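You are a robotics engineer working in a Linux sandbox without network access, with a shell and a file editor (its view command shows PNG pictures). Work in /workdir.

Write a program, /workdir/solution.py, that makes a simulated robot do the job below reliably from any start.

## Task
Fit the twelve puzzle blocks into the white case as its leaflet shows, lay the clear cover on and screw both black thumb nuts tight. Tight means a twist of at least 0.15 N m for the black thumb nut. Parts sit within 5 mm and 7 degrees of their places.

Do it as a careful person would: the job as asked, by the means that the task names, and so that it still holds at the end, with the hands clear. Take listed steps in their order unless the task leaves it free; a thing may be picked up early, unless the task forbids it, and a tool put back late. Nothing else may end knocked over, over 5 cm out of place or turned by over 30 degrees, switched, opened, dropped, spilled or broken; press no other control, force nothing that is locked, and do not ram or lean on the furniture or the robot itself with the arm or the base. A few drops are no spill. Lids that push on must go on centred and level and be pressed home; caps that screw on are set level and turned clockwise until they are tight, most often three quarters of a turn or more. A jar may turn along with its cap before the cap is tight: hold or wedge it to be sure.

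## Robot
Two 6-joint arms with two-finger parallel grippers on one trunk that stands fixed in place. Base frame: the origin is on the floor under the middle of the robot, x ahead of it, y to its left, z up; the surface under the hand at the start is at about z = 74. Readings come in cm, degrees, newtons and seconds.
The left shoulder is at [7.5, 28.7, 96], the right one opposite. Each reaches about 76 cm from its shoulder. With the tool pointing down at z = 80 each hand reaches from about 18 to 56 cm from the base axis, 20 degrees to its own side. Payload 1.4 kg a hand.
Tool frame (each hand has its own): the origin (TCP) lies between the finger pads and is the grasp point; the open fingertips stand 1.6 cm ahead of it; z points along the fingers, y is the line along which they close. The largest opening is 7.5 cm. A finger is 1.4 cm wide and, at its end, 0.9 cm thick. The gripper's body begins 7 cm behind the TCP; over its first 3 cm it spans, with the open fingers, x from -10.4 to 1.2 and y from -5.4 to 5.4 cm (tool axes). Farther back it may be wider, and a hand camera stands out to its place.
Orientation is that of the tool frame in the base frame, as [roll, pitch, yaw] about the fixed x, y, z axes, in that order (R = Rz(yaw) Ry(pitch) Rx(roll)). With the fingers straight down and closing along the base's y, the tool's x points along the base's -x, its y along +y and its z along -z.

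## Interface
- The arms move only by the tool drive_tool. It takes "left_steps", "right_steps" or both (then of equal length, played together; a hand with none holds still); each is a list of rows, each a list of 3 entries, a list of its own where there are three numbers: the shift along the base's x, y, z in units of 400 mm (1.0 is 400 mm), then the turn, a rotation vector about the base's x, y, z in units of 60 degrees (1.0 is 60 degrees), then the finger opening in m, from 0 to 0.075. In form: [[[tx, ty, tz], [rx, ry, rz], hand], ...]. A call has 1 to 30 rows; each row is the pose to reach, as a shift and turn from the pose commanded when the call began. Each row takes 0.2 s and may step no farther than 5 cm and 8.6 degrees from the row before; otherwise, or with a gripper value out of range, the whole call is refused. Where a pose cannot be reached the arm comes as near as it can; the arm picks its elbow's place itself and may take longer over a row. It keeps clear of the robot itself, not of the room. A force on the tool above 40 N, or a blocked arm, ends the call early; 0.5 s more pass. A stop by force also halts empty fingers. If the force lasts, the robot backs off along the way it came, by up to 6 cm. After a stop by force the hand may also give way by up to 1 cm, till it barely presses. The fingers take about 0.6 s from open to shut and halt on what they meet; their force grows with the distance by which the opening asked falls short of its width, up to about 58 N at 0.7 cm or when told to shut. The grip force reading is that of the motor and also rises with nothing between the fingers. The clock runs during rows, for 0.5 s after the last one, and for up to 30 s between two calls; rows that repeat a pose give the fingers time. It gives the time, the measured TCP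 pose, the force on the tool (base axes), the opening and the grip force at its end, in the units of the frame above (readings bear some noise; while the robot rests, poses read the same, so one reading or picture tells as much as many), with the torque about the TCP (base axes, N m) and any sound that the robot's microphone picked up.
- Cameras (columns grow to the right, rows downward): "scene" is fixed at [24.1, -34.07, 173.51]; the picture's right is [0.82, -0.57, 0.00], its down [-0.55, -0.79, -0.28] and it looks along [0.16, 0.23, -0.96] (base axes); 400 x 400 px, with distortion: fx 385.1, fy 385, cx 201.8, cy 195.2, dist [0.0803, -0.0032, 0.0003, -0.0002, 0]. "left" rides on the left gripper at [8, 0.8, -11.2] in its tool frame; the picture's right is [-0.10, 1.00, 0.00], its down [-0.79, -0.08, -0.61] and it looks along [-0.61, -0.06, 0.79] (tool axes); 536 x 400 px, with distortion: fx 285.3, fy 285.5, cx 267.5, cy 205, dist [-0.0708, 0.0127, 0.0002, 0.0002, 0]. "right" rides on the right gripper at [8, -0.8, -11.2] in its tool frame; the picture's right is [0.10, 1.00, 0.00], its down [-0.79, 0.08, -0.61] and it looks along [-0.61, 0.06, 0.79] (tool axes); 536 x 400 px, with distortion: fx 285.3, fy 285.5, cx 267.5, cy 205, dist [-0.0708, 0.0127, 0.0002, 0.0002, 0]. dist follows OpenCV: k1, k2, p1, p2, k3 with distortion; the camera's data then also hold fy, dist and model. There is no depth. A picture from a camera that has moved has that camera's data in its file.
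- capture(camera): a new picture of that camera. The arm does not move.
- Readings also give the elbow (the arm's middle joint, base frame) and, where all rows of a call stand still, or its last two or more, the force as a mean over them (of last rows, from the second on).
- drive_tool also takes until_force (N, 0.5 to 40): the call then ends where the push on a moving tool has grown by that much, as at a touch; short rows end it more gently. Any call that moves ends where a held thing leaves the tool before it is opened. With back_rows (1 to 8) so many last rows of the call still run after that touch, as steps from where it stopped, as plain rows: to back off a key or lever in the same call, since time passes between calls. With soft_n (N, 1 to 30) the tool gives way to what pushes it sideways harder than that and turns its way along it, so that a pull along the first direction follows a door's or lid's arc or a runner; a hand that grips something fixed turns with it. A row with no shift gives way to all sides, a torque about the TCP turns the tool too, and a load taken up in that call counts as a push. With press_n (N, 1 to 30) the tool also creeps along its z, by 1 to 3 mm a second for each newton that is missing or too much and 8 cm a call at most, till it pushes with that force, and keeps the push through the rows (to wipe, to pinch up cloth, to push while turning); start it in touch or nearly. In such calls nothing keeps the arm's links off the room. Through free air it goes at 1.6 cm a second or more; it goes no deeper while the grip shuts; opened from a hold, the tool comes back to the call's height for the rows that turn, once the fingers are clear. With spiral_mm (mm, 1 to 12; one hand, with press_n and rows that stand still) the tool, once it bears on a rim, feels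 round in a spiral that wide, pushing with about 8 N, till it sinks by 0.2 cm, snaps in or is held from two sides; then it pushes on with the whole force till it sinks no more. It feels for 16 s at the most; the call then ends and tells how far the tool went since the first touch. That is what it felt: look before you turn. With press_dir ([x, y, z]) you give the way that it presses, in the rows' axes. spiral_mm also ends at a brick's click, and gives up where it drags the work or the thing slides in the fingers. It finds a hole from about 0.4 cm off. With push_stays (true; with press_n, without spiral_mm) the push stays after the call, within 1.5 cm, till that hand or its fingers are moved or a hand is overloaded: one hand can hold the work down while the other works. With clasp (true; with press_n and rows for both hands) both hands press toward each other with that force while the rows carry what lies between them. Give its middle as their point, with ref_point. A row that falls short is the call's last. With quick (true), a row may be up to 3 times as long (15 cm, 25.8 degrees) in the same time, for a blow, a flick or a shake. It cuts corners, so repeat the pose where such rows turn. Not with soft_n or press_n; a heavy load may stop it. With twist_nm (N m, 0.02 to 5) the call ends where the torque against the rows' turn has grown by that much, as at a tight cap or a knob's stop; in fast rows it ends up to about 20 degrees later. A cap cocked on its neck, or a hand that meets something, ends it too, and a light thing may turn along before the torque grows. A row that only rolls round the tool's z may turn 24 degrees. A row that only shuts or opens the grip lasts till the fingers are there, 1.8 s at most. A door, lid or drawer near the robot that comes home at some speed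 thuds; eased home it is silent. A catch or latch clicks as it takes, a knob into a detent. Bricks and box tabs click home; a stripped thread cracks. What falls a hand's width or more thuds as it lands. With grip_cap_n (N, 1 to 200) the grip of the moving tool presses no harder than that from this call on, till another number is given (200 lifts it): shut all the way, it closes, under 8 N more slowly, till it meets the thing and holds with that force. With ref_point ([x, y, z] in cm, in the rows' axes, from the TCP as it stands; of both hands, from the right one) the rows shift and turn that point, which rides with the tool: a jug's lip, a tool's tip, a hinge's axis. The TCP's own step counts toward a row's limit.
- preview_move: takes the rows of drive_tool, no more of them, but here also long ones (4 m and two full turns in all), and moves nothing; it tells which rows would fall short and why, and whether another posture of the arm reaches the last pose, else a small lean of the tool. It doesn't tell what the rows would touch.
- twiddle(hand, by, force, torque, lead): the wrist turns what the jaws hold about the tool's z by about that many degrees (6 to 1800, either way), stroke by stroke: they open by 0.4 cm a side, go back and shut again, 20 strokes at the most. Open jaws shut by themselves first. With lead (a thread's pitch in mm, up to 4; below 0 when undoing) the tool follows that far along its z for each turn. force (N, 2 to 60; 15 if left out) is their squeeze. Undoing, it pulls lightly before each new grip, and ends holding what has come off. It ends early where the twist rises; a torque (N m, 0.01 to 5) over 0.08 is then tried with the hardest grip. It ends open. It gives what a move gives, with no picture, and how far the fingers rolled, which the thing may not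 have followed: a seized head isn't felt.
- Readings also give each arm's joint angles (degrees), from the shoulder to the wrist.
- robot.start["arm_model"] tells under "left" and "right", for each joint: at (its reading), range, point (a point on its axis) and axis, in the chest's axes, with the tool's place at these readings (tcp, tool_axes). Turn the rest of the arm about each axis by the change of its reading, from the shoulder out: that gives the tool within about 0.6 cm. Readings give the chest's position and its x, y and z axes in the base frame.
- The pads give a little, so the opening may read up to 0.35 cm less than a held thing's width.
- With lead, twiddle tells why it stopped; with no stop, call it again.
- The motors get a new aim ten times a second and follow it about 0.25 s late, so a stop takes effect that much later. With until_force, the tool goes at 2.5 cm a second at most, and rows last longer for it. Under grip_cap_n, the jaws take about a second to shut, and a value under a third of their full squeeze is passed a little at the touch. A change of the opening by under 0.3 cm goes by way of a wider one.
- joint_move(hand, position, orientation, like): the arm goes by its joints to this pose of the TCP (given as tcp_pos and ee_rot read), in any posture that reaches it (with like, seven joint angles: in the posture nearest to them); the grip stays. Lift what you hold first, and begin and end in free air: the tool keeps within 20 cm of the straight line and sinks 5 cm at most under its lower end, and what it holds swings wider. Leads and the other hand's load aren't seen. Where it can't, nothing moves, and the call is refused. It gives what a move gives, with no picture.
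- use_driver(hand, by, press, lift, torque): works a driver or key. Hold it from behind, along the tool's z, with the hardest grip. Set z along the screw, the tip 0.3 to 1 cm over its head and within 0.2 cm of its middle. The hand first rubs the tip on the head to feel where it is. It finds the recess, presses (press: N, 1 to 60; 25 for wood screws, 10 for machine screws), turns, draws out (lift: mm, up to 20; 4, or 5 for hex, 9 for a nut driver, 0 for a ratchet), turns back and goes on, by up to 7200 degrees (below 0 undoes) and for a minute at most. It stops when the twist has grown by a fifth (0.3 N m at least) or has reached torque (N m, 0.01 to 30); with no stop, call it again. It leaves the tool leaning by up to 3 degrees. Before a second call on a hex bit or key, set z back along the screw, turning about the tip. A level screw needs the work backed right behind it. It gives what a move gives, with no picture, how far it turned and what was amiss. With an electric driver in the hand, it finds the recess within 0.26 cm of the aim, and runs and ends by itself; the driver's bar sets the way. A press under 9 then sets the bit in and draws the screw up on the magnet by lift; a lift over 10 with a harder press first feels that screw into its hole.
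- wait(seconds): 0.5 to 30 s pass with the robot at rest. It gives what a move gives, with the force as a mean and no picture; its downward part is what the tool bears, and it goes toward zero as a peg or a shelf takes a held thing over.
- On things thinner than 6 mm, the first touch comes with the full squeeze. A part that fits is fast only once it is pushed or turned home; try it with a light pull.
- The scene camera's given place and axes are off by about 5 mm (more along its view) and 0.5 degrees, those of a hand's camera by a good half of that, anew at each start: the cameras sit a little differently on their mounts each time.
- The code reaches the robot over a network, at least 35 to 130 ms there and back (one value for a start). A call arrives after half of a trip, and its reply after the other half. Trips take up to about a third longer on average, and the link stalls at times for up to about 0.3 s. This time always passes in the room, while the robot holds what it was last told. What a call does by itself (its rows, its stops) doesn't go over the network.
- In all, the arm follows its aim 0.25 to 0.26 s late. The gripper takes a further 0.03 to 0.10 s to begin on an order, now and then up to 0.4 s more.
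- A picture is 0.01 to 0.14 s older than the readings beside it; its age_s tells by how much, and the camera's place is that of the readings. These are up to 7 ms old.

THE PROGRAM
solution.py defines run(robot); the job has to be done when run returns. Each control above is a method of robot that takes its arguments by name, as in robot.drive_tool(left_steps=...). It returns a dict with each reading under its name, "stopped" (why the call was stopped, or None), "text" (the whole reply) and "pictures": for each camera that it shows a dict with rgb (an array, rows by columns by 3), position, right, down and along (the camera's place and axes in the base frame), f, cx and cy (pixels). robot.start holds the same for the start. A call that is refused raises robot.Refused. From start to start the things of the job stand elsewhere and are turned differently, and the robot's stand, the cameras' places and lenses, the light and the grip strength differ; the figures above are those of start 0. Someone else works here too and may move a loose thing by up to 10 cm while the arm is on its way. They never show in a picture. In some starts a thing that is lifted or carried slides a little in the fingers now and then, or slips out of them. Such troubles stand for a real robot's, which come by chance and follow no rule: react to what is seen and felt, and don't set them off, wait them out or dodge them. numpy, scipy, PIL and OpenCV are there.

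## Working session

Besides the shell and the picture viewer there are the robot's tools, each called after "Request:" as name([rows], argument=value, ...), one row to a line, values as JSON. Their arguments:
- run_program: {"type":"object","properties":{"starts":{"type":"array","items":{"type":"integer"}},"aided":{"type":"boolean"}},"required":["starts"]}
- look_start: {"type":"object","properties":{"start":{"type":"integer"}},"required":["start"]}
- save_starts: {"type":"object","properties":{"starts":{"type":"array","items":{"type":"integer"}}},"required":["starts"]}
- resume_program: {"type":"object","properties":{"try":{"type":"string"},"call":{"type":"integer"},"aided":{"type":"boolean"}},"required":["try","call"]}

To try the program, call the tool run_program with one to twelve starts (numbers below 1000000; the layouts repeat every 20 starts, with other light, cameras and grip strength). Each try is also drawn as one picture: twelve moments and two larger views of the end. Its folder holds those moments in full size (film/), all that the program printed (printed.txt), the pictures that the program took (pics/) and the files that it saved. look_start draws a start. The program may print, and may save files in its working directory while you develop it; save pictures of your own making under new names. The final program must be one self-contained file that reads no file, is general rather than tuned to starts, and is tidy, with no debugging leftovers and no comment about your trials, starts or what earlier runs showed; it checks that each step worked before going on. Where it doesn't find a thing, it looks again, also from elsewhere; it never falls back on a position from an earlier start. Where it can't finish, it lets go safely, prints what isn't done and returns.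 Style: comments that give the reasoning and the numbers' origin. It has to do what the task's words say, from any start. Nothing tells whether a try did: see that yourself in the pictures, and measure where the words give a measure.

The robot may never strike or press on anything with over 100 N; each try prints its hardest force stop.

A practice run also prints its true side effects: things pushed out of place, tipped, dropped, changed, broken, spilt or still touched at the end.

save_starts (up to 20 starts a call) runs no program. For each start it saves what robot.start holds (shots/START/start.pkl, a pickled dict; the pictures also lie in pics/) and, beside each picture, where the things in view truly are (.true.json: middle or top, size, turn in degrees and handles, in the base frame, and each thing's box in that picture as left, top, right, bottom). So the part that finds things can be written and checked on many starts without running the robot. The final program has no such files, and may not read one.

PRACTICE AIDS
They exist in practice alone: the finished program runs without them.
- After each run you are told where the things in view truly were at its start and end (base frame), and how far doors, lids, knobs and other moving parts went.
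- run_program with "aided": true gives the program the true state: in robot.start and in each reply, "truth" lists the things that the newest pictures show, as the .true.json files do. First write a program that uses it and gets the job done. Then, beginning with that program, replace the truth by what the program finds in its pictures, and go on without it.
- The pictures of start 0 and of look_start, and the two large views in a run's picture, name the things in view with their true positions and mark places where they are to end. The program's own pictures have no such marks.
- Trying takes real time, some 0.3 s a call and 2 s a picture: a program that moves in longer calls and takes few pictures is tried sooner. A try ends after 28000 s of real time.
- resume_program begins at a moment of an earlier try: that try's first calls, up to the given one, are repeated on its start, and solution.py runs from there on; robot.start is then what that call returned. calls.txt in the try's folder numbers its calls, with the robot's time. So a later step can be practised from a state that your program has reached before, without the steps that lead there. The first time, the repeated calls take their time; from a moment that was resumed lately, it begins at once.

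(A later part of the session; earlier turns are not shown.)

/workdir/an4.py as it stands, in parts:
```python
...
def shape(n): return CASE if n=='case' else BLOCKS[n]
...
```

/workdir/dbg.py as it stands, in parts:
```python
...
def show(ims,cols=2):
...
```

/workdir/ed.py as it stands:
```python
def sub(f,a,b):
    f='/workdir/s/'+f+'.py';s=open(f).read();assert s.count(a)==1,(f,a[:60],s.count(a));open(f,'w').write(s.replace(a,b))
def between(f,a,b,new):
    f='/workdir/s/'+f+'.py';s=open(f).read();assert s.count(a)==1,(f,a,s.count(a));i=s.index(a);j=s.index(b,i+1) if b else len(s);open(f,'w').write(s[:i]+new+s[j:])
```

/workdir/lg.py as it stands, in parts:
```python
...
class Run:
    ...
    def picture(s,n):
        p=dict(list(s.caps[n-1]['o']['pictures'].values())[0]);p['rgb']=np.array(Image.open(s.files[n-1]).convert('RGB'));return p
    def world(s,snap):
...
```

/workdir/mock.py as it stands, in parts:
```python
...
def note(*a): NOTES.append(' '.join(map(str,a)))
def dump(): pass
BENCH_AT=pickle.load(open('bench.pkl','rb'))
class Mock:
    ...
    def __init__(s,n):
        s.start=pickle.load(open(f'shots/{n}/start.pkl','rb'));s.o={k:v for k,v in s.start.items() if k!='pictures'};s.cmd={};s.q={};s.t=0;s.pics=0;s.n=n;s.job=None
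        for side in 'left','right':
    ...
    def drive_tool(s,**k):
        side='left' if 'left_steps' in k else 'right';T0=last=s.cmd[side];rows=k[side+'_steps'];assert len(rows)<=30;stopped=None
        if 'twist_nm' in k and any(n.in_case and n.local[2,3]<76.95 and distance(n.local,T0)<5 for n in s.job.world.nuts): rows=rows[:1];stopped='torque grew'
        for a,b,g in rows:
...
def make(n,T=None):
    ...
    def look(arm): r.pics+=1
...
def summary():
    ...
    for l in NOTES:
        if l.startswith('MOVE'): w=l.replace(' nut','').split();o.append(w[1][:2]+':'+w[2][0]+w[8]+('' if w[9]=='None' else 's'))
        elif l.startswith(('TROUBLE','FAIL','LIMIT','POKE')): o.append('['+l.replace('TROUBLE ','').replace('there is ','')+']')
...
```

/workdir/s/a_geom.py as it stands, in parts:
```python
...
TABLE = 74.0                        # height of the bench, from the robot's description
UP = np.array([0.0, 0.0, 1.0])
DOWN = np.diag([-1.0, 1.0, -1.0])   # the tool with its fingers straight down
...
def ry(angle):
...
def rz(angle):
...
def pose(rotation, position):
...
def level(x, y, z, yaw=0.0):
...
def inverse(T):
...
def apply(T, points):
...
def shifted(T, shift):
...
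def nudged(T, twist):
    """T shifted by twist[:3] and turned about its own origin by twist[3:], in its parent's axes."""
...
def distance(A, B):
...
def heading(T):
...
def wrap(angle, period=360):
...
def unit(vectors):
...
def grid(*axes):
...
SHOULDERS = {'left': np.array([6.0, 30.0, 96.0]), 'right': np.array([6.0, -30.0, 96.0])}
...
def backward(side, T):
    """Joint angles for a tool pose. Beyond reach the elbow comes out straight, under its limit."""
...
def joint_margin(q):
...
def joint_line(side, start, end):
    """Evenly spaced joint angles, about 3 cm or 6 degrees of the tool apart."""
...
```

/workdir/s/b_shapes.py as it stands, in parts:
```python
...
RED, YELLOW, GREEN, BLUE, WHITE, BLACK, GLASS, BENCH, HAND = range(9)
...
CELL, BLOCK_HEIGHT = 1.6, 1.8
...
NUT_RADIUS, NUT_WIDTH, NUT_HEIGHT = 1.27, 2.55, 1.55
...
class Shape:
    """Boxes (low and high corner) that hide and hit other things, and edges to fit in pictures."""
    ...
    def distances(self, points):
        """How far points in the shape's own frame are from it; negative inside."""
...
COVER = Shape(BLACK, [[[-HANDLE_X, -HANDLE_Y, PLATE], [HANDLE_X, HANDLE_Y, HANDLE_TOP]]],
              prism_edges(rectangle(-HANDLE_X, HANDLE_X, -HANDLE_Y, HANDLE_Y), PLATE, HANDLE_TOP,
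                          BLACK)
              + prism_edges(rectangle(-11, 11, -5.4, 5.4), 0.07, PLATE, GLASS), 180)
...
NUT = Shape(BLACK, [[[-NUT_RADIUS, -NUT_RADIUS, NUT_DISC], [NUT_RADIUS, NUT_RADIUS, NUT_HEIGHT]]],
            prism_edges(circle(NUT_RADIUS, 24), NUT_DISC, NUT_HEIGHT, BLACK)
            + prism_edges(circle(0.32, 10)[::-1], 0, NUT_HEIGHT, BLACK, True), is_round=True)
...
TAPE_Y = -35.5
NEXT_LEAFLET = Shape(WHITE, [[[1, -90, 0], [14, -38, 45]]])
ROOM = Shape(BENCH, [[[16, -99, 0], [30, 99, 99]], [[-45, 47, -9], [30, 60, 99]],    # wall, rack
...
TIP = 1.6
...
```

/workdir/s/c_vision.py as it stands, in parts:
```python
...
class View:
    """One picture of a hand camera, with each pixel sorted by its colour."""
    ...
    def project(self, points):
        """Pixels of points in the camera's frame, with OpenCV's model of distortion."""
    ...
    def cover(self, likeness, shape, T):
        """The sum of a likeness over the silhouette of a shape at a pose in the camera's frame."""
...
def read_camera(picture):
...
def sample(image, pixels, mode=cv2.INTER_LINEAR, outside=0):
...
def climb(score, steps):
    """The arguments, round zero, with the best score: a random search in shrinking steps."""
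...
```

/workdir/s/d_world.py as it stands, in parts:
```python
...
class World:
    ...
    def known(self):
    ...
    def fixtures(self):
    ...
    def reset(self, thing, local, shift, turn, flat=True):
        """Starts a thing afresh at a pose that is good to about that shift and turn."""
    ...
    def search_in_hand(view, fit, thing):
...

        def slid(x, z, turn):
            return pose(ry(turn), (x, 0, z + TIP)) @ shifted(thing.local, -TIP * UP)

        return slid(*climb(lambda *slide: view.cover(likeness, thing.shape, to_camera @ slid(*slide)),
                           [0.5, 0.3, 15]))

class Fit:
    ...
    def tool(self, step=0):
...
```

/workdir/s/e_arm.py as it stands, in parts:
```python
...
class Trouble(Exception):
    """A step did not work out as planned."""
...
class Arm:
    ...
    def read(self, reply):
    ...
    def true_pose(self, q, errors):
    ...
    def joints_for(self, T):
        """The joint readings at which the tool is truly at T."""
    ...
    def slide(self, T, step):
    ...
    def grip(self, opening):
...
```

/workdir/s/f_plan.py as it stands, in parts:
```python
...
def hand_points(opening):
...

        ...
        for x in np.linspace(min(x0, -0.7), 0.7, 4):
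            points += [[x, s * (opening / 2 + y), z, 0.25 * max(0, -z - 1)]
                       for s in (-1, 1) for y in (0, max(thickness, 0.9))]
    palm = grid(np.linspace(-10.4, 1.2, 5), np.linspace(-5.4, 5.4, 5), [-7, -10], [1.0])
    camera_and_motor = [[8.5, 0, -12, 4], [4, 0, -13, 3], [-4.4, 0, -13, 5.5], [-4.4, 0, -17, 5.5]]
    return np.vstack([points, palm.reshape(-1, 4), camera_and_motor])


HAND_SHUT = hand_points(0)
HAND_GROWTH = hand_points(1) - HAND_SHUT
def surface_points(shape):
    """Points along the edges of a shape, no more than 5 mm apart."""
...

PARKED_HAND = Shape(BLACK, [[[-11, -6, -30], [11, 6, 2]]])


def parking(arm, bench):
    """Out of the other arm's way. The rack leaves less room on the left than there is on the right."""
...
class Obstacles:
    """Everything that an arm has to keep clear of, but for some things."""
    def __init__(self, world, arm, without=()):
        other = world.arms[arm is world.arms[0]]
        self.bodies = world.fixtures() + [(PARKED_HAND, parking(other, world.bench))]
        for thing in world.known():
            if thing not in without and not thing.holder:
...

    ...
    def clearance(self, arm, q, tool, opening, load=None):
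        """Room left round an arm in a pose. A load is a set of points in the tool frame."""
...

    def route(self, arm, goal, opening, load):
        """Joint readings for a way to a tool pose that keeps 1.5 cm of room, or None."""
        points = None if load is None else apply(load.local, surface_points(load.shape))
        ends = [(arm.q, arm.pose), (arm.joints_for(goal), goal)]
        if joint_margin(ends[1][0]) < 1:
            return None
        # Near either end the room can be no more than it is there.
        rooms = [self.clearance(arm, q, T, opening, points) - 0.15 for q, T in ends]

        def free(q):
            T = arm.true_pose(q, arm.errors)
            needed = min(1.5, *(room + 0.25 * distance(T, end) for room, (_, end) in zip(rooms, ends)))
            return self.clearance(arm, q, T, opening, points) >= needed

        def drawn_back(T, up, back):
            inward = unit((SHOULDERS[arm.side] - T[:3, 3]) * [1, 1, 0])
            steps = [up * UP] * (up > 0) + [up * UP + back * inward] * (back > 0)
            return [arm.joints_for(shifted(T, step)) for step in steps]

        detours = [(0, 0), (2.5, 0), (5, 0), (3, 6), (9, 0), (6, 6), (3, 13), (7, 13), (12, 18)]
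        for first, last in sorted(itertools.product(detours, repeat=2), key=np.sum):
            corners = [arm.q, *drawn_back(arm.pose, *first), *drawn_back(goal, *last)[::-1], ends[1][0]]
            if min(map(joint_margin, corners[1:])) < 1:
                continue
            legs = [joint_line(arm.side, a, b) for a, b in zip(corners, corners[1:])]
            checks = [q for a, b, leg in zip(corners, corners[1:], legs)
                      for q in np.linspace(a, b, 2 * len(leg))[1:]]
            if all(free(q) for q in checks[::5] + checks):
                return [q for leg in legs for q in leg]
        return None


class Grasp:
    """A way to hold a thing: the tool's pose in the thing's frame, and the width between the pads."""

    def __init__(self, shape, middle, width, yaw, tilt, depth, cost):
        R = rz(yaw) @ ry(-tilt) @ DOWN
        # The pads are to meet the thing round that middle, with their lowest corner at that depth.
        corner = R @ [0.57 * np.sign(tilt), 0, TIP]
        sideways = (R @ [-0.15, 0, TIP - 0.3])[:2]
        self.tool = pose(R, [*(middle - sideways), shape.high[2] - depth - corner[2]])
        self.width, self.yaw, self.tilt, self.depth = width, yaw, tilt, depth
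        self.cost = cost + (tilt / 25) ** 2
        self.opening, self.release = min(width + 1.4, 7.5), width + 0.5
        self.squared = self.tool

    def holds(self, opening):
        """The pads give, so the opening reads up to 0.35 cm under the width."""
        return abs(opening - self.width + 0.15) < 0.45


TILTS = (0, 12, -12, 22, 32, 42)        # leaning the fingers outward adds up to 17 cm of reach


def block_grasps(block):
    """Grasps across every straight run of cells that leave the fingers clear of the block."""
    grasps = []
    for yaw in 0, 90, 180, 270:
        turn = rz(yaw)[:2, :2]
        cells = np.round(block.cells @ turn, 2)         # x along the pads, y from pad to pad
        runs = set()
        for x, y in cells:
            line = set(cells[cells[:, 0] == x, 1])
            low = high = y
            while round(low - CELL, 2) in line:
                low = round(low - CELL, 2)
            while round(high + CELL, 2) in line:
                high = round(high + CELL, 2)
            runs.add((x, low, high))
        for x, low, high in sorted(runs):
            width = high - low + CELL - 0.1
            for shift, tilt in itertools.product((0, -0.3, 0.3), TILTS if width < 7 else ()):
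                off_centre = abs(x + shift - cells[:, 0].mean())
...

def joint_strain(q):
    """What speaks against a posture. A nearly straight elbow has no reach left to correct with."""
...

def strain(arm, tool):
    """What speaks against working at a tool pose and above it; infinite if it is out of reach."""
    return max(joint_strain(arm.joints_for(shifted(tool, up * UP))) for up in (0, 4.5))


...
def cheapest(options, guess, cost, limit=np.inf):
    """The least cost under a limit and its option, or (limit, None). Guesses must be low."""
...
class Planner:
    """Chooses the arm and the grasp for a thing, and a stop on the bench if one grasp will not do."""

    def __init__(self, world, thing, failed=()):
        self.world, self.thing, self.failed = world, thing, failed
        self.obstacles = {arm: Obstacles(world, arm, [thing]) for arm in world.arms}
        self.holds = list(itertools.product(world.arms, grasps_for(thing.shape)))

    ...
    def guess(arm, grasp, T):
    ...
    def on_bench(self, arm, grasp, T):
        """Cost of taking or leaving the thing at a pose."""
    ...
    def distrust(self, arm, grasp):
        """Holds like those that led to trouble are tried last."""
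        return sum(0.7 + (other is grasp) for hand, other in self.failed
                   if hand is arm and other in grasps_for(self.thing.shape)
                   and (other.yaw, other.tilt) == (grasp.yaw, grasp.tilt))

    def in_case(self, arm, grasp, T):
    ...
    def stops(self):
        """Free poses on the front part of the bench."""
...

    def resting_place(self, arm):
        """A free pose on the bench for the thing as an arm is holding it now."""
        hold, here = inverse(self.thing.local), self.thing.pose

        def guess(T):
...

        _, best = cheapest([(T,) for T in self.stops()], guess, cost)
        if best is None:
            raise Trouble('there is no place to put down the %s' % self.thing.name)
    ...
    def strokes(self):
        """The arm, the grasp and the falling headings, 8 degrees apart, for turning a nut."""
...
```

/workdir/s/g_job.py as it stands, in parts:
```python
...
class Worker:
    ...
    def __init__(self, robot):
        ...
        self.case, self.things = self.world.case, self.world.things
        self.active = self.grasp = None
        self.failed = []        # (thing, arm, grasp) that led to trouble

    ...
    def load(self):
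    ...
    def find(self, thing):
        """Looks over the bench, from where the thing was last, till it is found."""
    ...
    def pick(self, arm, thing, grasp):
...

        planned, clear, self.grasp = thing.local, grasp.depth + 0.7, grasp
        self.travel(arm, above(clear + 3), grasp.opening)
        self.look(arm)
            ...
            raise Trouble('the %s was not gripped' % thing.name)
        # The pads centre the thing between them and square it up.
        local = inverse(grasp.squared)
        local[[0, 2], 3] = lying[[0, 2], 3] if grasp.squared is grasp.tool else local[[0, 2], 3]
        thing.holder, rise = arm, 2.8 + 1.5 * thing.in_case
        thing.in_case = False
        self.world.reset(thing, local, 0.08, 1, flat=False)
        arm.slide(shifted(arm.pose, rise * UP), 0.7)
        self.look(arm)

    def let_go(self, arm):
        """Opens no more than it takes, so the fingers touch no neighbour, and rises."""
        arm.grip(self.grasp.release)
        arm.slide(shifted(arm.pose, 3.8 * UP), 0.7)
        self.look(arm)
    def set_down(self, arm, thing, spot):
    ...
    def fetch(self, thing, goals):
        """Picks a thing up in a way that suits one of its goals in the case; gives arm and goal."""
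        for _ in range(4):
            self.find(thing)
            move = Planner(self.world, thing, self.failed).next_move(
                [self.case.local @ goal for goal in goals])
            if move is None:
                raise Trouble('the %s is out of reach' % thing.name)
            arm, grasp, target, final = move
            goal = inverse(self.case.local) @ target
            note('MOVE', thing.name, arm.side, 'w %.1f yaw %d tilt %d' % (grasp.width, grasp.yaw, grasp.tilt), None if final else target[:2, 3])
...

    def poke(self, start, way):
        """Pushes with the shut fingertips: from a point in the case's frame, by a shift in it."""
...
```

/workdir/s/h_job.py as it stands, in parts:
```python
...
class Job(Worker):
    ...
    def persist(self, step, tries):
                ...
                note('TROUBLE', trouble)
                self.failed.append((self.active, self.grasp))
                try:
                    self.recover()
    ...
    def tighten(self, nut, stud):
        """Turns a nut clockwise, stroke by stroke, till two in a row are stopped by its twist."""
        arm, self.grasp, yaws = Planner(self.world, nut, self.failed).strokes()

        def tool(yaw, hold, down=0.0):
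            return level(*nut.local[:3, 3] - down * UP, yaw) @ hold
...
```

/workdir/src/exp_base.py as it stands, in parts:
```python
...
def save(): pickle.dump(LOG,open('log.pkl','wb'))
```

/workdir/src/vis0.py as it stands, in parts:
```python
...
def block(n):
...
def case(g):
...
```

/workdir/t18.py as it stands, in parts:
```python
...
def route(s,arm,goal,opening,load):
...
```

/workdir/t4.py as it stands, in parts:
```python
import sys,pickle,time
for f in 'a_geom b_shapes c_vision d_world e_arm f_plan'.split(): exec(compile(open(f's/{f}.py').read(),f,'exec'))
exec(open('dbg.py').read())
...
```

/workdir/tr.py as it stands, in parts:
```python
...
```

```bash
cd /workdir; export OMP_NUM_THREADS=1; python3 - <<'E'
from ed import *
sub('f_plan',"""    camera_and_motor = [[8.5, 0, -12, 4], [4, 0, -13, 3], [-4.4, 0, -13, 5.5], [-4.4, 0, -17, 5.5]]
    return np.vstack([points, palm.reshape(-1, 4), camera_and_motor])
""","""    # The camera's housing was felt out against the bench; it is given 0.8 cm more.
    camera = [[8.5, -1.5, -12.3, 2.5], [8.5, 1.5, -12.3, 2.5], [4, 0, -13, 3]]
    motor = [[-4.4, 0, -13, 5.5], [-4.4, 0, -17, 5.5]]
    return np.vstack([points, palm.reshape(-1, 4), camera, motor])
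""")
sub('f_plan',"""PARKED_HAND = Shape(BLACK, [[[-11, -6, -30], [11, 6, 2]]])
""","""PARKED_HAND = Shape(BLACK, [[[-11, -6, -30], [11, 6, 2]]])
# The robot keeps its hands off its own trunk: mostly behind x = 9, and never ahead of x = 15.
TRUNK = Shape(WHITE, [[[-20, -40, 0], [9, 40, 22]]])
""")
sub('f_plan',"""        self.bodies = world.fixtures() + [(PARKED_HAND, parking(other, world.bench))]
""","""        self.bodies = world.fixtures() + [(PARKED_HAND, parking(other, world.bench)),
                                          (TRUNK, level(0, 0, TABLE))]
""")
between('f_plan',"    def route(self","class Grasp:",'''    def route(self, arm, goal, opening, load):
        """Joint readings for a way to a tool pose that keeps 1.5 cm of room, or None.

        Ways are grown from both ends till they meet: first up, then back, and then at random.
        """
        points = None if load is None else apply(load.local, surface_points(load.shape))
        ends = [(arm.q, arm.pose), (arm.joints_for(goal), goal)]
        # Near either end the room can be no more than it is there.
        rooms = [self.clearance(arm, q, T, opening, points) - 0.15 for q, T in ends]

        def free(q):
            T = arm.true_pose(q, arm.errors)
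            needed = min(1.5, *(room + 0.25 * distance(T, end) for room, (_, end) in zip(rooms, ends)))
            return self.clearance(arm, q, T, opening, points) >= needed

        def passable(a, b):
            checks = np.linspace(a, b, 2 * len(joint_line(arm.side, a, b)))[1:]
            return all(map(free, [*checks[3::5], *checks]))

        def straightened(corners):
            path = []
            while len(corners) > 1:
                k = next((k for k in range(len(corners) - 1, 1, -1) if passable(corners[0], corners[k])), 1)
                path += joint_line(arm.side, corners[0], corners[k])
                corners = corners[k:]
            return path

        if joint_margin(ends[1][0]) < 1:
            return None
        if passable(arm.q, ends[1][0]):
            return joint_line(arm.side, arm.q, ends[1][0])
        trees, random = [[[q]] for q, _ in ends], np.random.default_rng(int(abs(arm.q.sum()) * 1e3))
        for k in range(800):
            tree, other = trees[k % 2], trees[1 - k % 2]
            way = tree[-1 if k < 10 else random.integers(len(tree))]
            T = arm.true_pose(way[-1], arm.errors)
            back = unit((SHOULDERS[arm.side] - T[:3, 3]) * [1, 1, 0])
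            step = np.r_[2.5 * UP if k < 4 else 5 * back if k < 10 else 2 * back + UP, 0, 0, 0]
            q = arm.joints_for(nudged(T, step + (k >= 10) * random.normal(0, [3, 3, 2, 0.1, 0.1, 0.4])))
            if joint_margin(q) > 2 and passable(way[-1], q):
                tree.append(way + [q])
                for rest in sorted(other, key=lambda rest: np.linalg.norm(rest[-1] - q))[:3]:
                    if passable(q, rest[-1]):
                        return straightened((tree[-1] + rest[::-1])[::-1 if k % 2 else 1])
        return None


''')
between('f_plan',"class Grasp:","def joint_strain",'''class Grasp:
    """A way to hold a thing: the tool's pose in the thing's frame, and the width between the pads.

    A skew grasp meets a block's sides askew, so the block may turn as the fingers shut.
    """

    def __init__(self, shape, middle, width, yaw, tilt, depth, cost, skew=False):
        R = rz(yaw) @ ry(-tilt) @ DOWN
        # The pads are to meet the thing round that middle, with their lowest corner at that depth.
        corner = R @ [0.57 * np.sign(tilt), 0, TIP]
        sideways = (R @ [-0.15, 0, TIP - 0.3])[:2]
        self.tool = pose(R, [*(middle - sideways), shape.high[2] - depth - corner[2]])
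        self.width, self.yaw, self.tilt, self.depth, self.skew = width, yaw, tilt, depth, skew
        self.cost = cost + (tilt / 25) ** 2
        self.opening, self.release = min(width + 1.4, 7.5), width + 0.5

    def holds(self, opening):
        """The pads give, so the opening reads up to 0.35 cm under the width."""
        return (1 if self.skew else self.width - 0.6) < opening < self.width + 0.3

    def clears(self, block):
        return all(block.distances(apply(self.tool, (HAND_SHUT + w * HAND_GROWTH)[:, :3])).min() > 0.12
                   for w in (self.width + 0.3, self.opening))


TILTS = (0, 12, -12, -24, 22, 32, 42, 52)       # leaning the fingers outward adds 20 cm of reach


def bite(tilt):
    """How deep the fingers go down a block: little, as they cannot follow it into a full case."""
    return np.clip(0.7 + (abs(tilt) - 12) / 60, 0.7, 1.2)


def square_grasps(block):
    """Grasps across every straight run of cells."""
    for yaw in 0, 90, 180, 270:
        turn = rz(yaw)[:2, :2]
        cells = np.round(block.cells @ turn, 2)         # x along the pads, y from pad to pad
        runs = set()
        for x, y in cells:
            line = set(cells[cells[:, 0] == x, 1])
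            low = high = y
            while round(low - CELL, 2) in line:
                low = round(low - CELL, 2)
            while round(high + CELL, 2) in line:
                high = round(high + CELL, 2)
            runs.add((x, low, high))
        for x, low, high in sorted(runs):
            width = high - low + CELL - 0.1
            for shift, tilt in itertools.product((0, -0.3, 0.3), TILTS if width < 7 else ()):
                off_centre = abs(x + shift - cells[:, 0].mean())
                yield Grasp(block, turn @ [x + shift, (low + high) / 2], width, yaw, tilt, bite(tilt),
                            0.25 * off_centre ** 2 + abs(shift) + 0.3 * (width > 6))


def skew_grasps(block):
    """Grasps through the middle of a block at the headings in between."""
    outline = surface_points(block)[:, :2]
    for yaw, shift in itertools.product([a for a in range(0, 360, 15) if a % 90], (0, -0.8, 0.8, -1.6)):
        turn = rz(yaw)[:2, :2]
        points, x = outline @ turn, (block.cells @ turn)[:, 0].mean() + shift
        between = points[np.abs(points[:, 0] - x + 0.2) < 1.1, 1]
        if len(between) and np.ptp(between) < 6.5:
            for tilt in 0, 22, 32, 42, 52:
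                yield Grasp(block, turn @ [x, (between.min() + between.max()) / 2], np.ptp(between), yaw,
                            tilt, 1.2, abs(shift) + (wrap(yaw, 90) / 25) ** 2 + np.ptp(between) / 2, True)


@functools.cache
def grasps_for(shape, skew=False):
    if isinstance(shape, Block):
        return [grasp for grasp in (skew_grasps if skew else square_grasps)(shape) if grasp.clears(shape)]
    if skew:
        return []
    if shape is NUT:
        return [Grasp(NUT, np.zeros(2), NUT_WIDTH, yaw, tilt, 0.9, 0)
                for yaw in range(0, 360, 15) for tilt in TILTS]
    return [Grasp(COVER, np.zeros(2), 4.4 if yaw % 180 else 1.4, yaw, tilt, 1.4, 0)
            for yaw in (0, 90, 180, 270) for tilt in TILTS]


''')
sub('f_plan','''    return max(joint_strain(arm.joints_for(shifted(tool, up * UP))) for up in (0, 4.5))
''','''    rear = (apply(tool, HAND_SHUT[:, :3])[:, 0] - HAND_SHUT[:, 3]).min()
    return (max(joint_strain(arm.joints_for(shifted(tool, up * UP))) for up in (0, 4.5))
            + (max(0, 15.5 - rear) / 2) ** 2)
''')
sub('f_plan','''    def __init__(self, world, thing, failed=()):
        self.world, self.thing, self.failed = world, thing, failed
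        self.obstacles = {arm: Obstacles(world, arm, [thing]) for arm in world.arms}
''','''    def __init__(self, world, thing, failed=(), without=None):
        self.world, self.thing, self.failed = world, thing, failed
        self.obstacles = {arm: Obstacles(world, arm, [thing, without]) for arm in world.arms}
''')
sub('f_plan','''        return sum(0.7 + (other is grasp) for hand, other in self.failed
                   if hand is arm and other in grasps_for(self.thing.shape)
                   and (other.yaw, other.tilt) == (grasp.yaw, grasp.tilt))
''','''        return sum(0.7 + 0.7 * (other.tilt == grasp.tilt) + (other is grasp)
                   for thing, hand, other in self.failed
                   if thing is self.thing and hand is arm and other.yaw == grasp.yaw)
''')
between('f_plan',"    def resting_place(self","        hold, here = inverse",'''    def any_hold(self):
        """(arm, grasp) to take the thing with, even askew, or None."""
        here = self.thing.local
        skew = list(itertools.product(self.world.arms, grasps_for(self.thing.shape, True)))
        return cheapest(self.holds + skew, lambda *hold: self.guess(*hold, here),
                        lambda *hold: self.on_bench(*hold, here))[1]

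    def resting_place(self, arm, shun=None):
        """A free pose on the bench for the thing as an arm is holding it, away from another thing."""
''')
sub('f_plan','''        _, best = cheapest([(T,) for T in self.stops()], guess, cost)
''','''        _, best = cheapest([(T,) for T in self.stops() if not shun or distance(T, shun.local) > 22],
                           guess, cost)
''')
# worker
between('g_job',"        # The pads centre the thing between them","    def let_go",'''        # The pads centre the thing between them and square it up.
        local = lying if grasp.skew else pose(grasp.tool[:3, :3].T, lying[:3, 3])
        local[1, 3] = inverse(grasp.tool)[1, 3]
        thing.holder, rise = arm, 2.8 + 1.5 * thing.in_case
        thing.in_case = False
        self.world.reset(thing, local, *((0.3, 10) if grasp.skew else (0.08, 1)), flat=False)
        arm.slide(shifted(arm.pose, rise * UP), 0.7)
        self.look(arm)

''')
sub('g_job',"        arm.grip(self.grasp.release)\n","        arm.grip(min(self.grasp.release, arm.opening + 0.8))\n")
sub('g_job',"        planned, clear, self.grasp = thing.local, grasp.depth + 0.7, grasp\n","        planned, clear = thing.local, grasp.depth + 0.7\n        self.grasp, self.attempt = grasp, (thing, arm, grasp)\n")
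sub('g_job',"        self.active = self.grasp = None\n","        self.active = self.grasp = self.attempt = None\n")
sub('g_job','''            if move is None:
                raise Trouble('the %s is out of reach' % thing.name)
''','''            if move is None:
                self.bring_within_reach(thing)
                continue
''')
sub('g_job',"        for _ in range(4):\n            self.find(thing)","        for _ in range(5):\n            self.find(thing)")
sub('g_job',"    def poke(self",'''    def bring_within_reach(self, wanted):
        """Takes a thing anyhow and puts it down nearer, or else clears what is in the hand's way."""
        others = [thing for thing in self.world.known() if thing not in (wanted, self.case)
                  and not thing.in_case and distance(thing.local, wanted.local) < 22]
        for thing in [wanted] + sorted(others, key=lambda thing: distance(thing.local, wanted.local)):
            if thing is wanted or Planner(self.world, wanted, without=thing).any_hold():
                planner = Planner(self.world, thing, self.failed)
                hold = planner.any_hold()
                if hold:
                    arm, grasp = hold
                    note('MOVE', thing.name, arm.side, 'w %.1f yaw %d tilt %d' % (grasp.width, grasp.yaw, grasp.tilt), 'aside')
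                    self.pick(arm, thing, grasp)
                    return self.set_down(arm, thing, planner.resting_place(arm, thing is not wanted and wanted))
        raise Trouble('the %s is out of reach' % wanted.name)

    def poke(self''')
sub('h_job',"                self.failed.append((self.active, self.grasp))\n","                self.failed += [self.attempt] if self.attempt else []\n                self.attempt = None\n")
sub('h_job',"        arm, self.grasp, yaws = Planner(self.world, nut, self.failed).strokes()\n","        arm, self.grasp, yaws = Planner(self.world, nut, self.failed).strokes()\n        self.attempt = nut, arm, self.grasp\n")
sub('d_world','''        def slid(x, z, turn):
            return pose(ry(turn), (x, 0, z + TIP)) @ shifted(thing.local, -TIP * UP)

        return slid(*climb(lambda *slide: view.cover(likeness, thing.shape, to_camera @ slid(*slide)),
                           [0.5, 0.3, 15]))''','''        def slid(x, z, swing, turn):
            turned = shifted(thing.local @ level(0, 0, 0, turn), -TIP * UP)
            return pose(ry(swing), (x, 0, z + TIP)) @ turned

        return slid(*climb(lambda *slide: view.cover(likeness, thing.shape, to_camera @ slid(*slide)),
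                           [0.5, 0.3, 15, 8]))''')
s=open('mock.py').read()
s=s.replace("('' if w[9]=='None' else 's')","{'None':'','aside':'A'}.get(w[9],'s')")
s=s.replace("distance(n.local,T0)<5 for","np.linalg.norm((n.local-T0)[:2,3])<3 for").replace("n.in_case and n.local[2,3]<76.95 and","n.in_case and n.local[2,3]<76.95 and")
open('mock.py','w').write(s)
E
(timeout 570 python3 mock.py 3 4 5 6 7 8 > /tmp/m0.txt 2>&1 &) ; timeout 570 python3 mock.py 11 12 13 15 16 17; cat /tmp/m0.txt
```

```text
11 cpu 107 sim 719 pics 142 I:l42A I:l0 P:l0 V:r0 Y:r12 X:l0 L:r52s [no free way for the right arm] L:r52s [no free way for the right arm] L:r52s [no free way for the right arm] L:r52s [no free way for the right arm] L:r52s [no free way for the right arm] L:r52s [no free way for the right arm] [FAIL fit_the_L] Z:l0 F:r0 T:l0 U:r0 N:r0s N:r0 W:l0 co:r22 se:l-12 turn:r160/0 fi:l0 turn:l160/0
12 cpu 74 sim 854 pics 158 I:l42s I:r22 P:l0 V:r0 Y:r12 X:l0 L:r12s L:r0 Z:l0 F:r0s F:r0 T:l0 U:r0 N:r12s N:r0 W:l0 co:l32s co:l0 fi:l0 turn:r160/0 se:l-24 turn:l160/0
13 cpu 56 sim 789 pics 153 I:l12 P:l-12 V:r42s V:r12 Y:r22 X:l0 L:r32s L:r12 Z:l0 F:r12 T:l0 U:r0s U:r0 N:r12 W:l12 co:l-12 fi:l0 turn:r160/0 se:l42s se:l0 turn:l160/0
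15 cpu 63 sim 826 pics 163 I:l52A I:l0 P:l0 V:r0 Y:r22 X:l0 L:r32s L:r12 Z:l0 F:l12s F:l0 T:l22s T:l0 U:r0 N:r0s N:r0 W:l0 co:l32s co:l0 fi:r0 turn:r160/0 se:l0 turn:l160/0
16 cpu 41 sim 759 pics 143 I:l12 P:l0 V:r0 Y:r32s Y:r12 X:l0 L:r12 Z:l0 F:r0 T:l0 U:l0 N:r0 W:l0 co:l22 se:l0 turn:r160/0 fi:l52s fi:l0 turn:l160/0
17 cpu 35 sim 724 pics 143 I:l0 P:l0 V:r0 Y:r52A Y:r12 X:l32s X:l0 L:r12 Z:l0 F:l12 T:l0 U:r0 N:r12 W:l12 co:l-12 se:l0 turn:r160/0 fi:l0 turn:l160/0
3 cpu 53 sim 685 pics 137 I:l42s I:l0 P:l0 V:r0 Y:r12 X:l0 [the L is out of reach] [FAIL fit_the_L] Z:l0 F:r0 T:l-12 U:r0 N:r0 W:l0 co:r22 fi:l0 turn:r160/0 se:l0 turn:l160/0
4 cpu 64 sim 846 pics 163 I:l52s I:l0 P:l0s P:l12 V:r0 Y:r22 X:l12 L:r22s L:r0 Z:l22 F:r0 T:l0 U:r-12 N:r0 W:l12s W:r0 co:r-12 se:l22s se:r0 turn:r160/0 fi:l32s fi:l0 turn:l160/0
5 cpu 44 sim 740 pics 143 I:l12 P:r12 V:r0 Y:r0 X:l12 L:r-12 Z:l-12 F:r0 T:l42s T:l0 U:r42A U:r12 N:r0 W:l12 co:r-24 se:r-24 turn:r160/0 fi:l0 turn:r160/0
6 cpu 38 sim 713 pics 138 I:l0 P:l0 V:r-12 Y:r-12 X:l0 L:r0 Z:r0 F:r0 T:l0 U:r0 N:r0 W:l52s W:l0 co:r0 fi:r0 turn:r160/0 se:l0 turn:l160/0
7 cpu 42 sim 741 pics 143 I:l22s I:l0 P:l0 V:r0 Y:r12 X:l0 L:r0 Z:l0 F:r0 T:l32s T:l0 U:r0 N:r-12 W:l-12 co:r12 fi:r0 turn:r160/0 se:l0 turn:l160/0
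8 cpu 39 sim 728 pics 138 I:l52s I:l0 P:l0 V:r0 Y:r22 X:l0 L:r12 Z:l0 F:r12 T:l-12 U:r0 N:r0 W:l0 co:l12 se:l0 turn:r160/0 fi:l-12 turn:l160/0
```

```bash
cd /workdir; export OMP_NUM_THREADS=1; cat > t20.py <<'E'
from mock import *
import collections
def why(job,thing,top=6):
    w=job.world;o=[]
    for arm in job.arms:
        ob=Obstacles(w,arm,[thing]);names=['leaflet','next','room','parked','trunk']+[n for t in w.known() if t is not thing and not t.holder for n in ([t.name]*(1+(t.shape is COVER)))]
        for g in grasps_for(thing.shape)+grasps_for(thing.shape,True):
            T=thing.local@g.tool;s=strain(arm,T)
            if s<np.inf:
                hand=HAND_SHUT+g.opening*HAND_GROWTH;P=apply(T,hand[:,:3])
                D=[(sh.distances(apply(inverse(B),P))-hand[:,3]) for sh,B in ob.bodies];i=np.argmin([d.min() for d in D])
                o.append((-ob.clearance(arm,backward(arm.side,T),T,g.opening),arm.side,g.yaw,g.tilt,round(g.width,1),round(s,1),names[i],hand[D[i].argmin()].round(1)))
    for x in sorted(o,key=lambda x:x[0])[:top]: print('  %.2f'%-x[0],*x[1:])
if __name__=='__main__':
  for n,k in (3,'L'),(11,'L'),(6,'W'),(8,'I'):
    r,job=make(n);print(n,k,job.things[k].local[:3,3],heading(job.things[k].local),BENCH_AT[n]);why(job,job.things[k])
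E
python3 t20.py; python3 - <<'E'
from PIL import Image
ims=[Image.open(f'/workdir/shots/{n}/pics/000_scene.png').resize((700,700),Image.BICUBIC) for n in (3,11)]
m=Image.new('RGB',(1400,700));[m.paste(i,(700*k,0)) for k,i in enumerate(ims)];m.save('/workdir/v/a.png')
E
```

```text
3 L [ 68.7 -24.6  74. ] -81.0 (63.0, np.float64(4.5000000000002025), np.float64(5.5000000000002025))
  0.12 right 90 52 6.3 0.0 next [-3.8 -6.2 -6.   1.2]
  0.11 right 90 52 6.3 0.0 next [-1.5 -6.2 -6.   1.2]
  0.10 right 90 42 6.3 0.0 next [-1.5 -6.2 -6.   1.2]
  0.09 right 90 42 6.3 0.0 next [ 0.7 -6.2 -6.   1.2]
  0.06 right 90 42 6.3 0.0 next [-1.5 -6.2 -6.   1.2]
  0.04 right 90 52 6.3 0.0 next [-1.5 -6.2 -6.   1.2]
11 L [ 75.2 -25.5  74. ] -92.0 (61.6, np.float64(0.5000000000002132), np.float64(1.5000000000002132))
  0.41 right 90 52 1.5 0.0 leaflet [  1.2   5.4 -10.    1. ]
  0.41 right 90 52 1.5 0.0 Y [  8.5   1.5 -12.3   2.5]
  0.17 right 105 52 1.9 0.0 next [  1.2  -5.4 -10.    1. ]
  -0.06 right 105 52 4.4 0.0 leaflet [-10.4   5.4  -7.    1. ]
  -1.63 right 105 52 6.4 1.6 leaflet [-6.   6.2 -6.   1.2]
  -2.59 right 90 52 6.3 3.7 leaflet [ 0.7  6.2 -6.   1.2]
6 W [58.9 15.5 74. ] 89.0 (54.3, -11, -9.2)
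  0.53 left 195 32 5.3 0.0 second nut [ 0.7 -4.3  0.4  0. ]
  0.53 left 195 32 3.5 0.0 leaflet [-10.4  -2.7  -7.    1. ]
  0.51 left 195 42 5.3 0.0 second nut [ 0.7 -4.3  0.4  0. ]
  0.51 left 195 42 3.5 0.0 T [ 0.7 -4.4 -4.   0.8]
  0.51 left 210 42 6.4 0.0 second nut [ 0.7 -4.6 -0.4  0. ]
  0.51 left 240 42 5.6 0.0 leaflet [-10.4  -5.4  -7.    1. ]
8 I [68.  37.1 74. ] 44.0 (59.4, 7.6, 10.8)
  0.53 left 315 32 3.5 0.0 room [-10.4   5.4  -7.    1. ]
  0.53 left 330 32 3.7 0.0 leaflet [ 1.2 -5.4 -7.   1. ]
  0.51 left 315 42 3.5 0.0 T [  8.5  -1.5 -12.3   2.5]
  0.51 left 330 42 5.0 0.0 leaflet [ 0.7 -5.6 -6.   1.2]
  0.51 left 330 42 3.7 0.0 T [  8.5   1.5 -12.3   2.5]
  0.42 left 345 42 4.0 0.0 leaflet [  1.2  -5.4 -10.    1. ]
```

View /workdir/v/a.png

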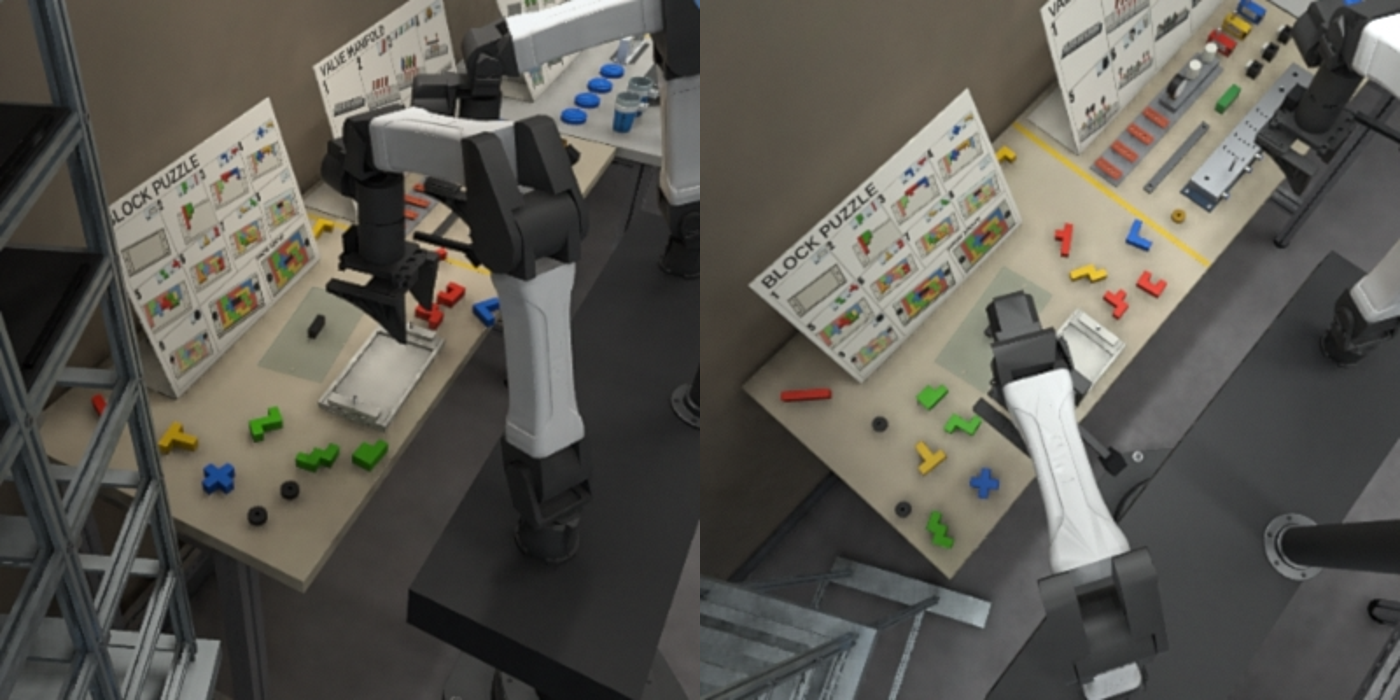

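```bash
cd /workdir; export OMP_NUM_THREADS=1; cat > t21.py <<'E'
from lg import *
B=pickle.load(open('bench.pkl','rb'));ims=[]
for n in range(20):
    p=pickle.load(open(f'shots/{n}/start.pkl','rb'))['pictures']['scene']
    class A: side='right';opening=7.5;told_mount=np.eye(4)
    v=View(p,A);cam=read_camera(p);x,y,yb=B[n]
    G=grid(x+np.arange(20,-14,-.125),yb+np.arange(-16,-50,-.125),[74])[:,:,0]
    im=np.ascontiguousarray(sample(p['rgb'],v.project(apply(inverse(cam),G))))
    def px(a,b): return (int((-16-b)*8),int((20-a)*8))
    cv2.line(im,px(1,-38),px(16,-38),(255,0,0));cv2.line(im,px(1,-38),px(1,-50),(255,0,0));cv2.line(im,px(-14,-35.5),px(-8,-35.5),(0,0,255))
    cv2.line(im,px(0,y-yb-21),px(16,y-yb-21),(255,0,0));cv2.line(im,px(16,-16),px(16,-50),(255,0,0));cv2.putText(im,str(n),(3,14),0,.5,(255,255,255));ims.append(im)
show(ims,5)
E
python3 t21.py
```

```text
(no output)
```

View /workdir/v/a.png

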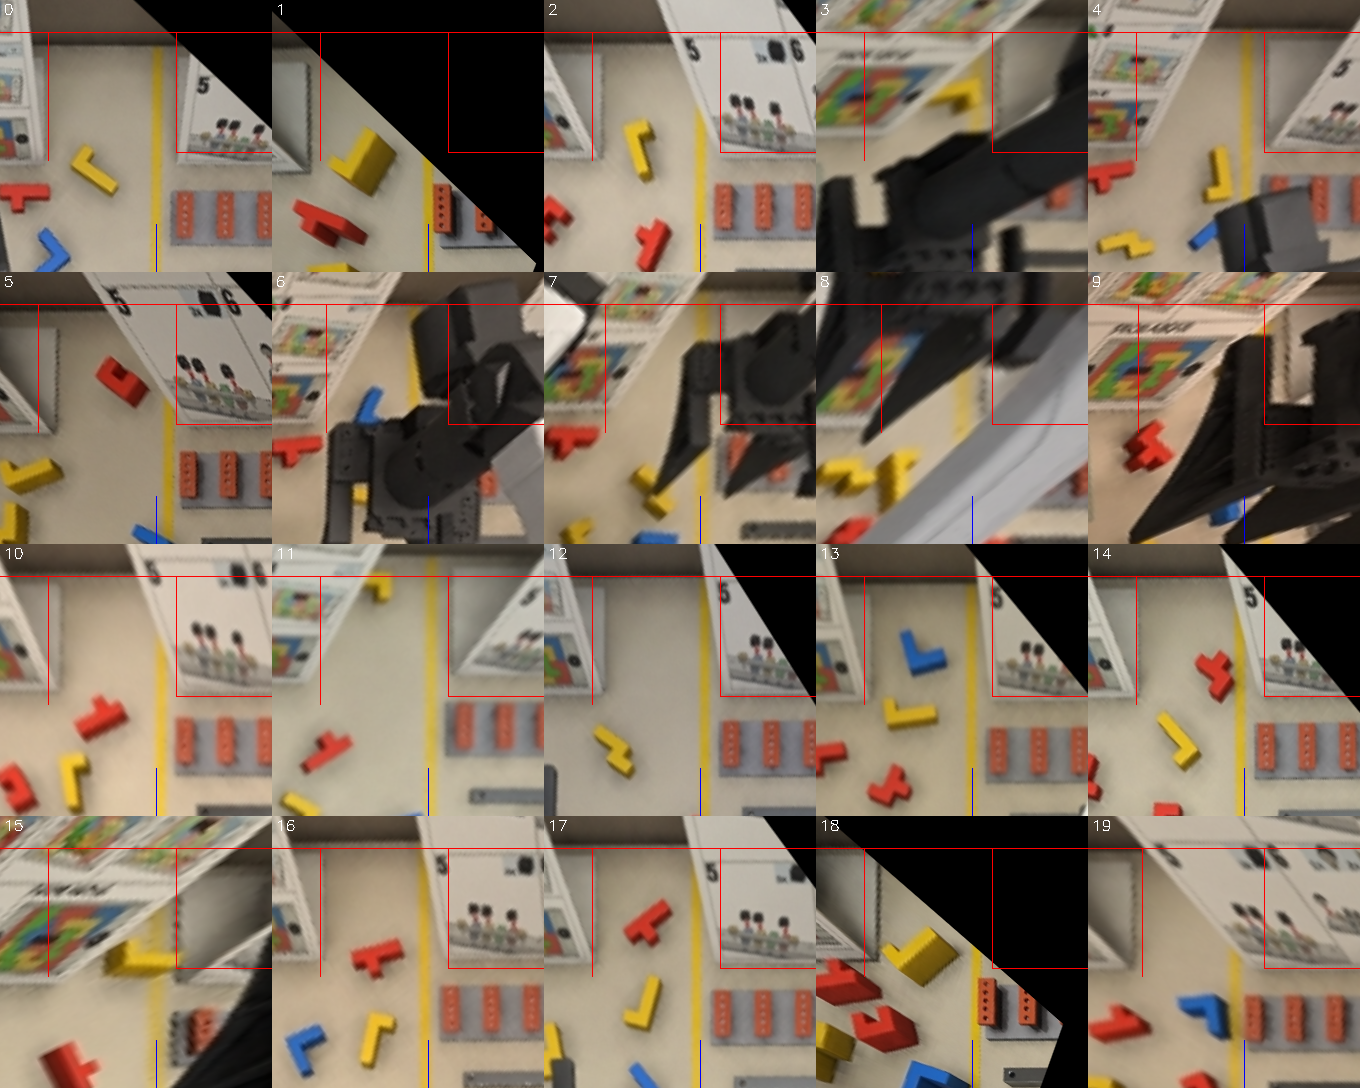

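```bash
cd /workdir; export OMP_NUM_THREADS=1; python3 - <<'E'
from ed import *
sub('b_shapes',"[14, -38, 45]","[14, -38.5, 45]")
sub('f_plan',"0.25 * max(0, -z - 1)]","0.15 * max(0, -z - 1)]")
sub('f_plan',"[-7, -10], [1.0])","[-7, -10], [0.7])")
sub('f_plan',"room + 0.25 * distance(T, end)","room + 0.1 * distance(T, end)")
E
(timeout 570 python3 mock.py 3 0 1 2 10 > /tmp/m0.txt 2>&1 &) ; timeout 570 python3 mock.py 11 9 14 18 19; cat /tmp/m0.txt
```

```text
11 cpu 46 sim 771 pics 148 I:l42A I:l0 P:l0 V:r0 Y:r12 X:l0 L:r52s L:r0 Z:l0 F:r0 T:l0 U:r0 N:r0s N:r0 W:l0 co:r22 se:l-12 turn:r160/0 fi:l0 turn:l160/0
9 cpu 31 sim 714 pics 138 I:l0 P:l0 V:r-12 Y:r12 X:l0 L:r22s L:r0 Z:l0 F:r-12 T:l0 U:r0 N:r0 W:l12 co:r0 fi:l0 turn:r160/0 se:l0 turn:l160/0
14 cpu 31 sim 729 pics 138 I:l12 P:l0 V:r0 Y:r12 X:l0 L:r0 Z:l0 F:r22s F:r0 T:l-12 U:r0 N:r0 W:l0 co:l-12 fi:l0 turn:r160/0 se:l0 turn:l160/0
18 cpu 48 sim 761 pics 148 I:l0 P:l0 V:r-12 Y:r32s Y:r0 X:l0 L:r22s L:r0 Z:l0 F:r0 T:l32s T:l0 U:r0 N:r0 W:l0 co:r12 fi:l0 turn:r160/0 se:l-24 turn:l160/0
19 cpu 69 sim 774 pics 148 I:l52s I:l12 P:l0s P:l12 V:r-12 Y:r-12 X:l12 L:r0 Z:r22 F:r0 T:l0 U:r0 N:r0 W:r12 co:r-12 se:l-12s se:r0 turn:r160/0 fi:l-24 turn:r160/0
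3 cpu 39 sim 738 pics 143 I:l42s I:l0 P:l0 V:r0 Y:r12 X:l0 L:r42s L:r0 Z:l0 F:r0 T:l-12 U:r0 N:r0 W:l0 co:r22 fi:l0 turn:r160/0 se:l0 turn:l160/0
0 cpu 37 sim 728 pics 143 I:l0 P:l0 V:r0 Y:r22 X:l42s X:r0 L:r32s L:r0 Z:l22 F:r0 T:l0 U:r0 N:r0 W:l0 co:r22 fi:r0 turn:r160/0 se:l-12 turn:l160/0
1 cpu 34 sim 695 pics 138 I:l0 P:l0 V:r0 Y:r0 X:l0 L:r12 Z:l12 F:r0 T:l0 U:r-12 N:r0 W:l42s W:l0 co:r12 fi:r0 turn:r160/0 se:l0 turn:l160/0
2 cpu 44 sim 748 pics 143 I:l0 P:l0 V:r0 Y:r0 X:l42s X:l0 L:r32s L:r0 Z:l0 F:r0 T:l0 U:r-12 N:r0 W:l0 co:l12 se:l0 turn:r160/0 fi:l-12 turn:l160/0
10 cpu 51 sim 708 pics 138 I:l0 P:l0 V:r0 Y:r12 X:l0 L:r0 Z:l0 F:r0 T:l0 U:r0 N:r0 W:l-12 co:l12 fi:l0 turn:r160/0 se:l32s se:l0 turn:l160/0
```

```bash
cd /workdir; grep -n -B4 -A12 "POKE left \[-0.8" runs/014_start1/notes.txt | cut -c1-220;  grep -n -B4 -A12 "POKE right \[4" runs/014_start1/notes.txt | cut -c1-220
```

```text
185- 468.0 #238 p101 look 101 l  0.4s I:96/27 P:88/17 V:100/23 X:93/16 L:100/15 Z:100/36 F:100/36 T:100/49 U:100/17 ca:96/256 co:100/26 fi:100/46
186- 468.0 #238 p101 in hand T lowest 11.5 [-0.74 -0.96 10.77 -0.46 -0.01 -0.2 ] F [-0.4 -1.   0.4]
187- 471.7 #241 p102 look 102 l  0.4s I:100/24 P:95/23 V:100/19 X:100/23 L:100/14 Z:100/32 F:100/29 T:97/44 U:100/33 ca:98/224 co:100/39 fi:100/35
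188- 471.7 #241 p102 PLACED T True [-0.49 -0.69 -0.52 -0.1  -0.03 -0.02]
189: 471.7 #241 p102 POKE left [-0.8  -3.06  1.7 ] [-0.    0.81 -0.  ]
190- 476.9 #243 p103 look 103 l  0.5s I:100/54 P:100/35 V:100/22 Y:100/31 X:100/35 L:100/25 Z:100/15 F:100/22 T:100/48 ca:86/171 co:100/157
191- 480.4 #245 p104 look 104 l  0.4s I:100/61 P:100/37 V:95/22 Y:100/36 X:100/39 L:100/25 Z:100/13 F:95/20 T:100/57 ca:82/181 co:100/142
192- 480.4 #245 p104 lined [ 1.19 -0.2   1.74] miss 1.23
193- 484.0 #247 p105 look 105 l  0.4s I:100/61 P:100/37 V:100/22 Y:100/36 X:100/39 L:100/26 Z:100/13 F:100/20 T:98/57 ca:84/181 co:100/138
194- 484.0 #247 p105 lined [ 0.86 -0.01  0.74] miss 0.86
195- 489.9 #249 p105 short 3.10
196- 491.4 #250 p105 short 0.06
197- 495.4 #253 p106 look 106 l  0.4s I:100/57 P:100/34 V:100/21 Y:100/34 X:100/35 L:100/23 Z:100/13 F:78/28 T:100/54 ca:87/174 co:100/148
198- 495.4 #253 p106 MOVE U right w 4.7 yaw 0 tilt -12 None
199- 505.5 #256 p107 look 107 r  0.3s V:100/28 U:100/43 ca:100/120 co:100/128
200- 508.8 #258 p108 look 108 r  0.3s V:100/28 U:100/61 ca:100/122 co:100/115
201- 508.8 #258 p108 lined [1.16 1.45 0.26] miss 1.85
244- 601.8 #308 p130 look 130 r  0.4s V:97/45 Y:97/34 X:100/13 L:94/35 Z:100/58 F:100/22 T:100/31 U:100/80 N:100/29 ca:98/168 co:100/99
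245- 601.8 #308 p130 in hand N lowest 9.5 [-0.65 -0.61  9.97  0.01  0.11  0.59] F [-1.1 -0.2  1.2]
246- 605.5 #311 p131 look 131 r  0.5s P:100/10 V:100/37 Y:100/30 X:100/13 L:100/24 Z:100/49 F:100/29 T:100/31 U:100/49 N:90/40 ca:99/189 co:100/115
247- 605.5 #311 p131 PLACED N True [-0.34 -0.07 -0.48 -0.26 -0.    0.46]
248: 605.5 #311 p131 POKE right [4.   6.31 1.7 ] [-0.   -0.86 -0.  ]
249- 610.8 #313 p132 look 132 r  0.4s I:100/49 P:100/31 V:88/43 Y:100/34 X:97/38 L:97/42 Z:100/21 F:97/36 T:100/40 U:100/29 N:100/18 ca:99/207 co:100/144
250- 614.3 #315 p133 look 133 r  0.4s I:100/35 P:100/36 V:88/50 Y:100/40 X:98/51 L:100/48 Z:100/26 F:100/39 T:100/41 U:100/32 N:100/12 ca:99/199 co:100/115
251- 614.3 #315 p133 lined [ 1.79 -0.17  0.92] miss 1.84
252- 617.8 #317 p134 look 134 r  0.5s I:100/36 P:100/36 V:88/50 Y:100/40 X:90/50 L:100/48 Z:100/17 F:100/39 T:100/43 U:100/32 N:100/17 ca:99/195 co:100/94
253- 617.8 #317 p134 lined [ 0.44  0.36 -0.64] miss 0.61
254- 623.6 #319 p134 short 5.28
255- 625.5 #320 p134 short 4.39
256- 627.2 #321 p134 short 3.61
257- 632.6 #325 p135 look 135 r  0.5s I:100/49 P:100/30 V:88/42 Y:100/34 X:90/44 L:100/45 Z:100/25 F:100/42 T:100/42 U:58/34 N:100/23 ca:99/209 co:100/116
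258- 635.7 #327 p136 look 136 r  0.4s I:100/19 P:100/12 V:100/18 X:100/15 Z:100/14 F:100/17 T:100/25 U:100/22 N:96/25 ca:97/187 co:100/57 fi:100/22 se:100/18
259- 635.7 #327 p136 TROUBLE the W is out of reach
260- 635.7 #328 p137 look 137 r  0.5s I:100/19 P:100/11 V:100/11 X:100/15 Z:100/14 F:100/17 T:100/25 U:100/22 N:100/25 ca:96/186 co:100/57 fi:100/22 se:100/18
```

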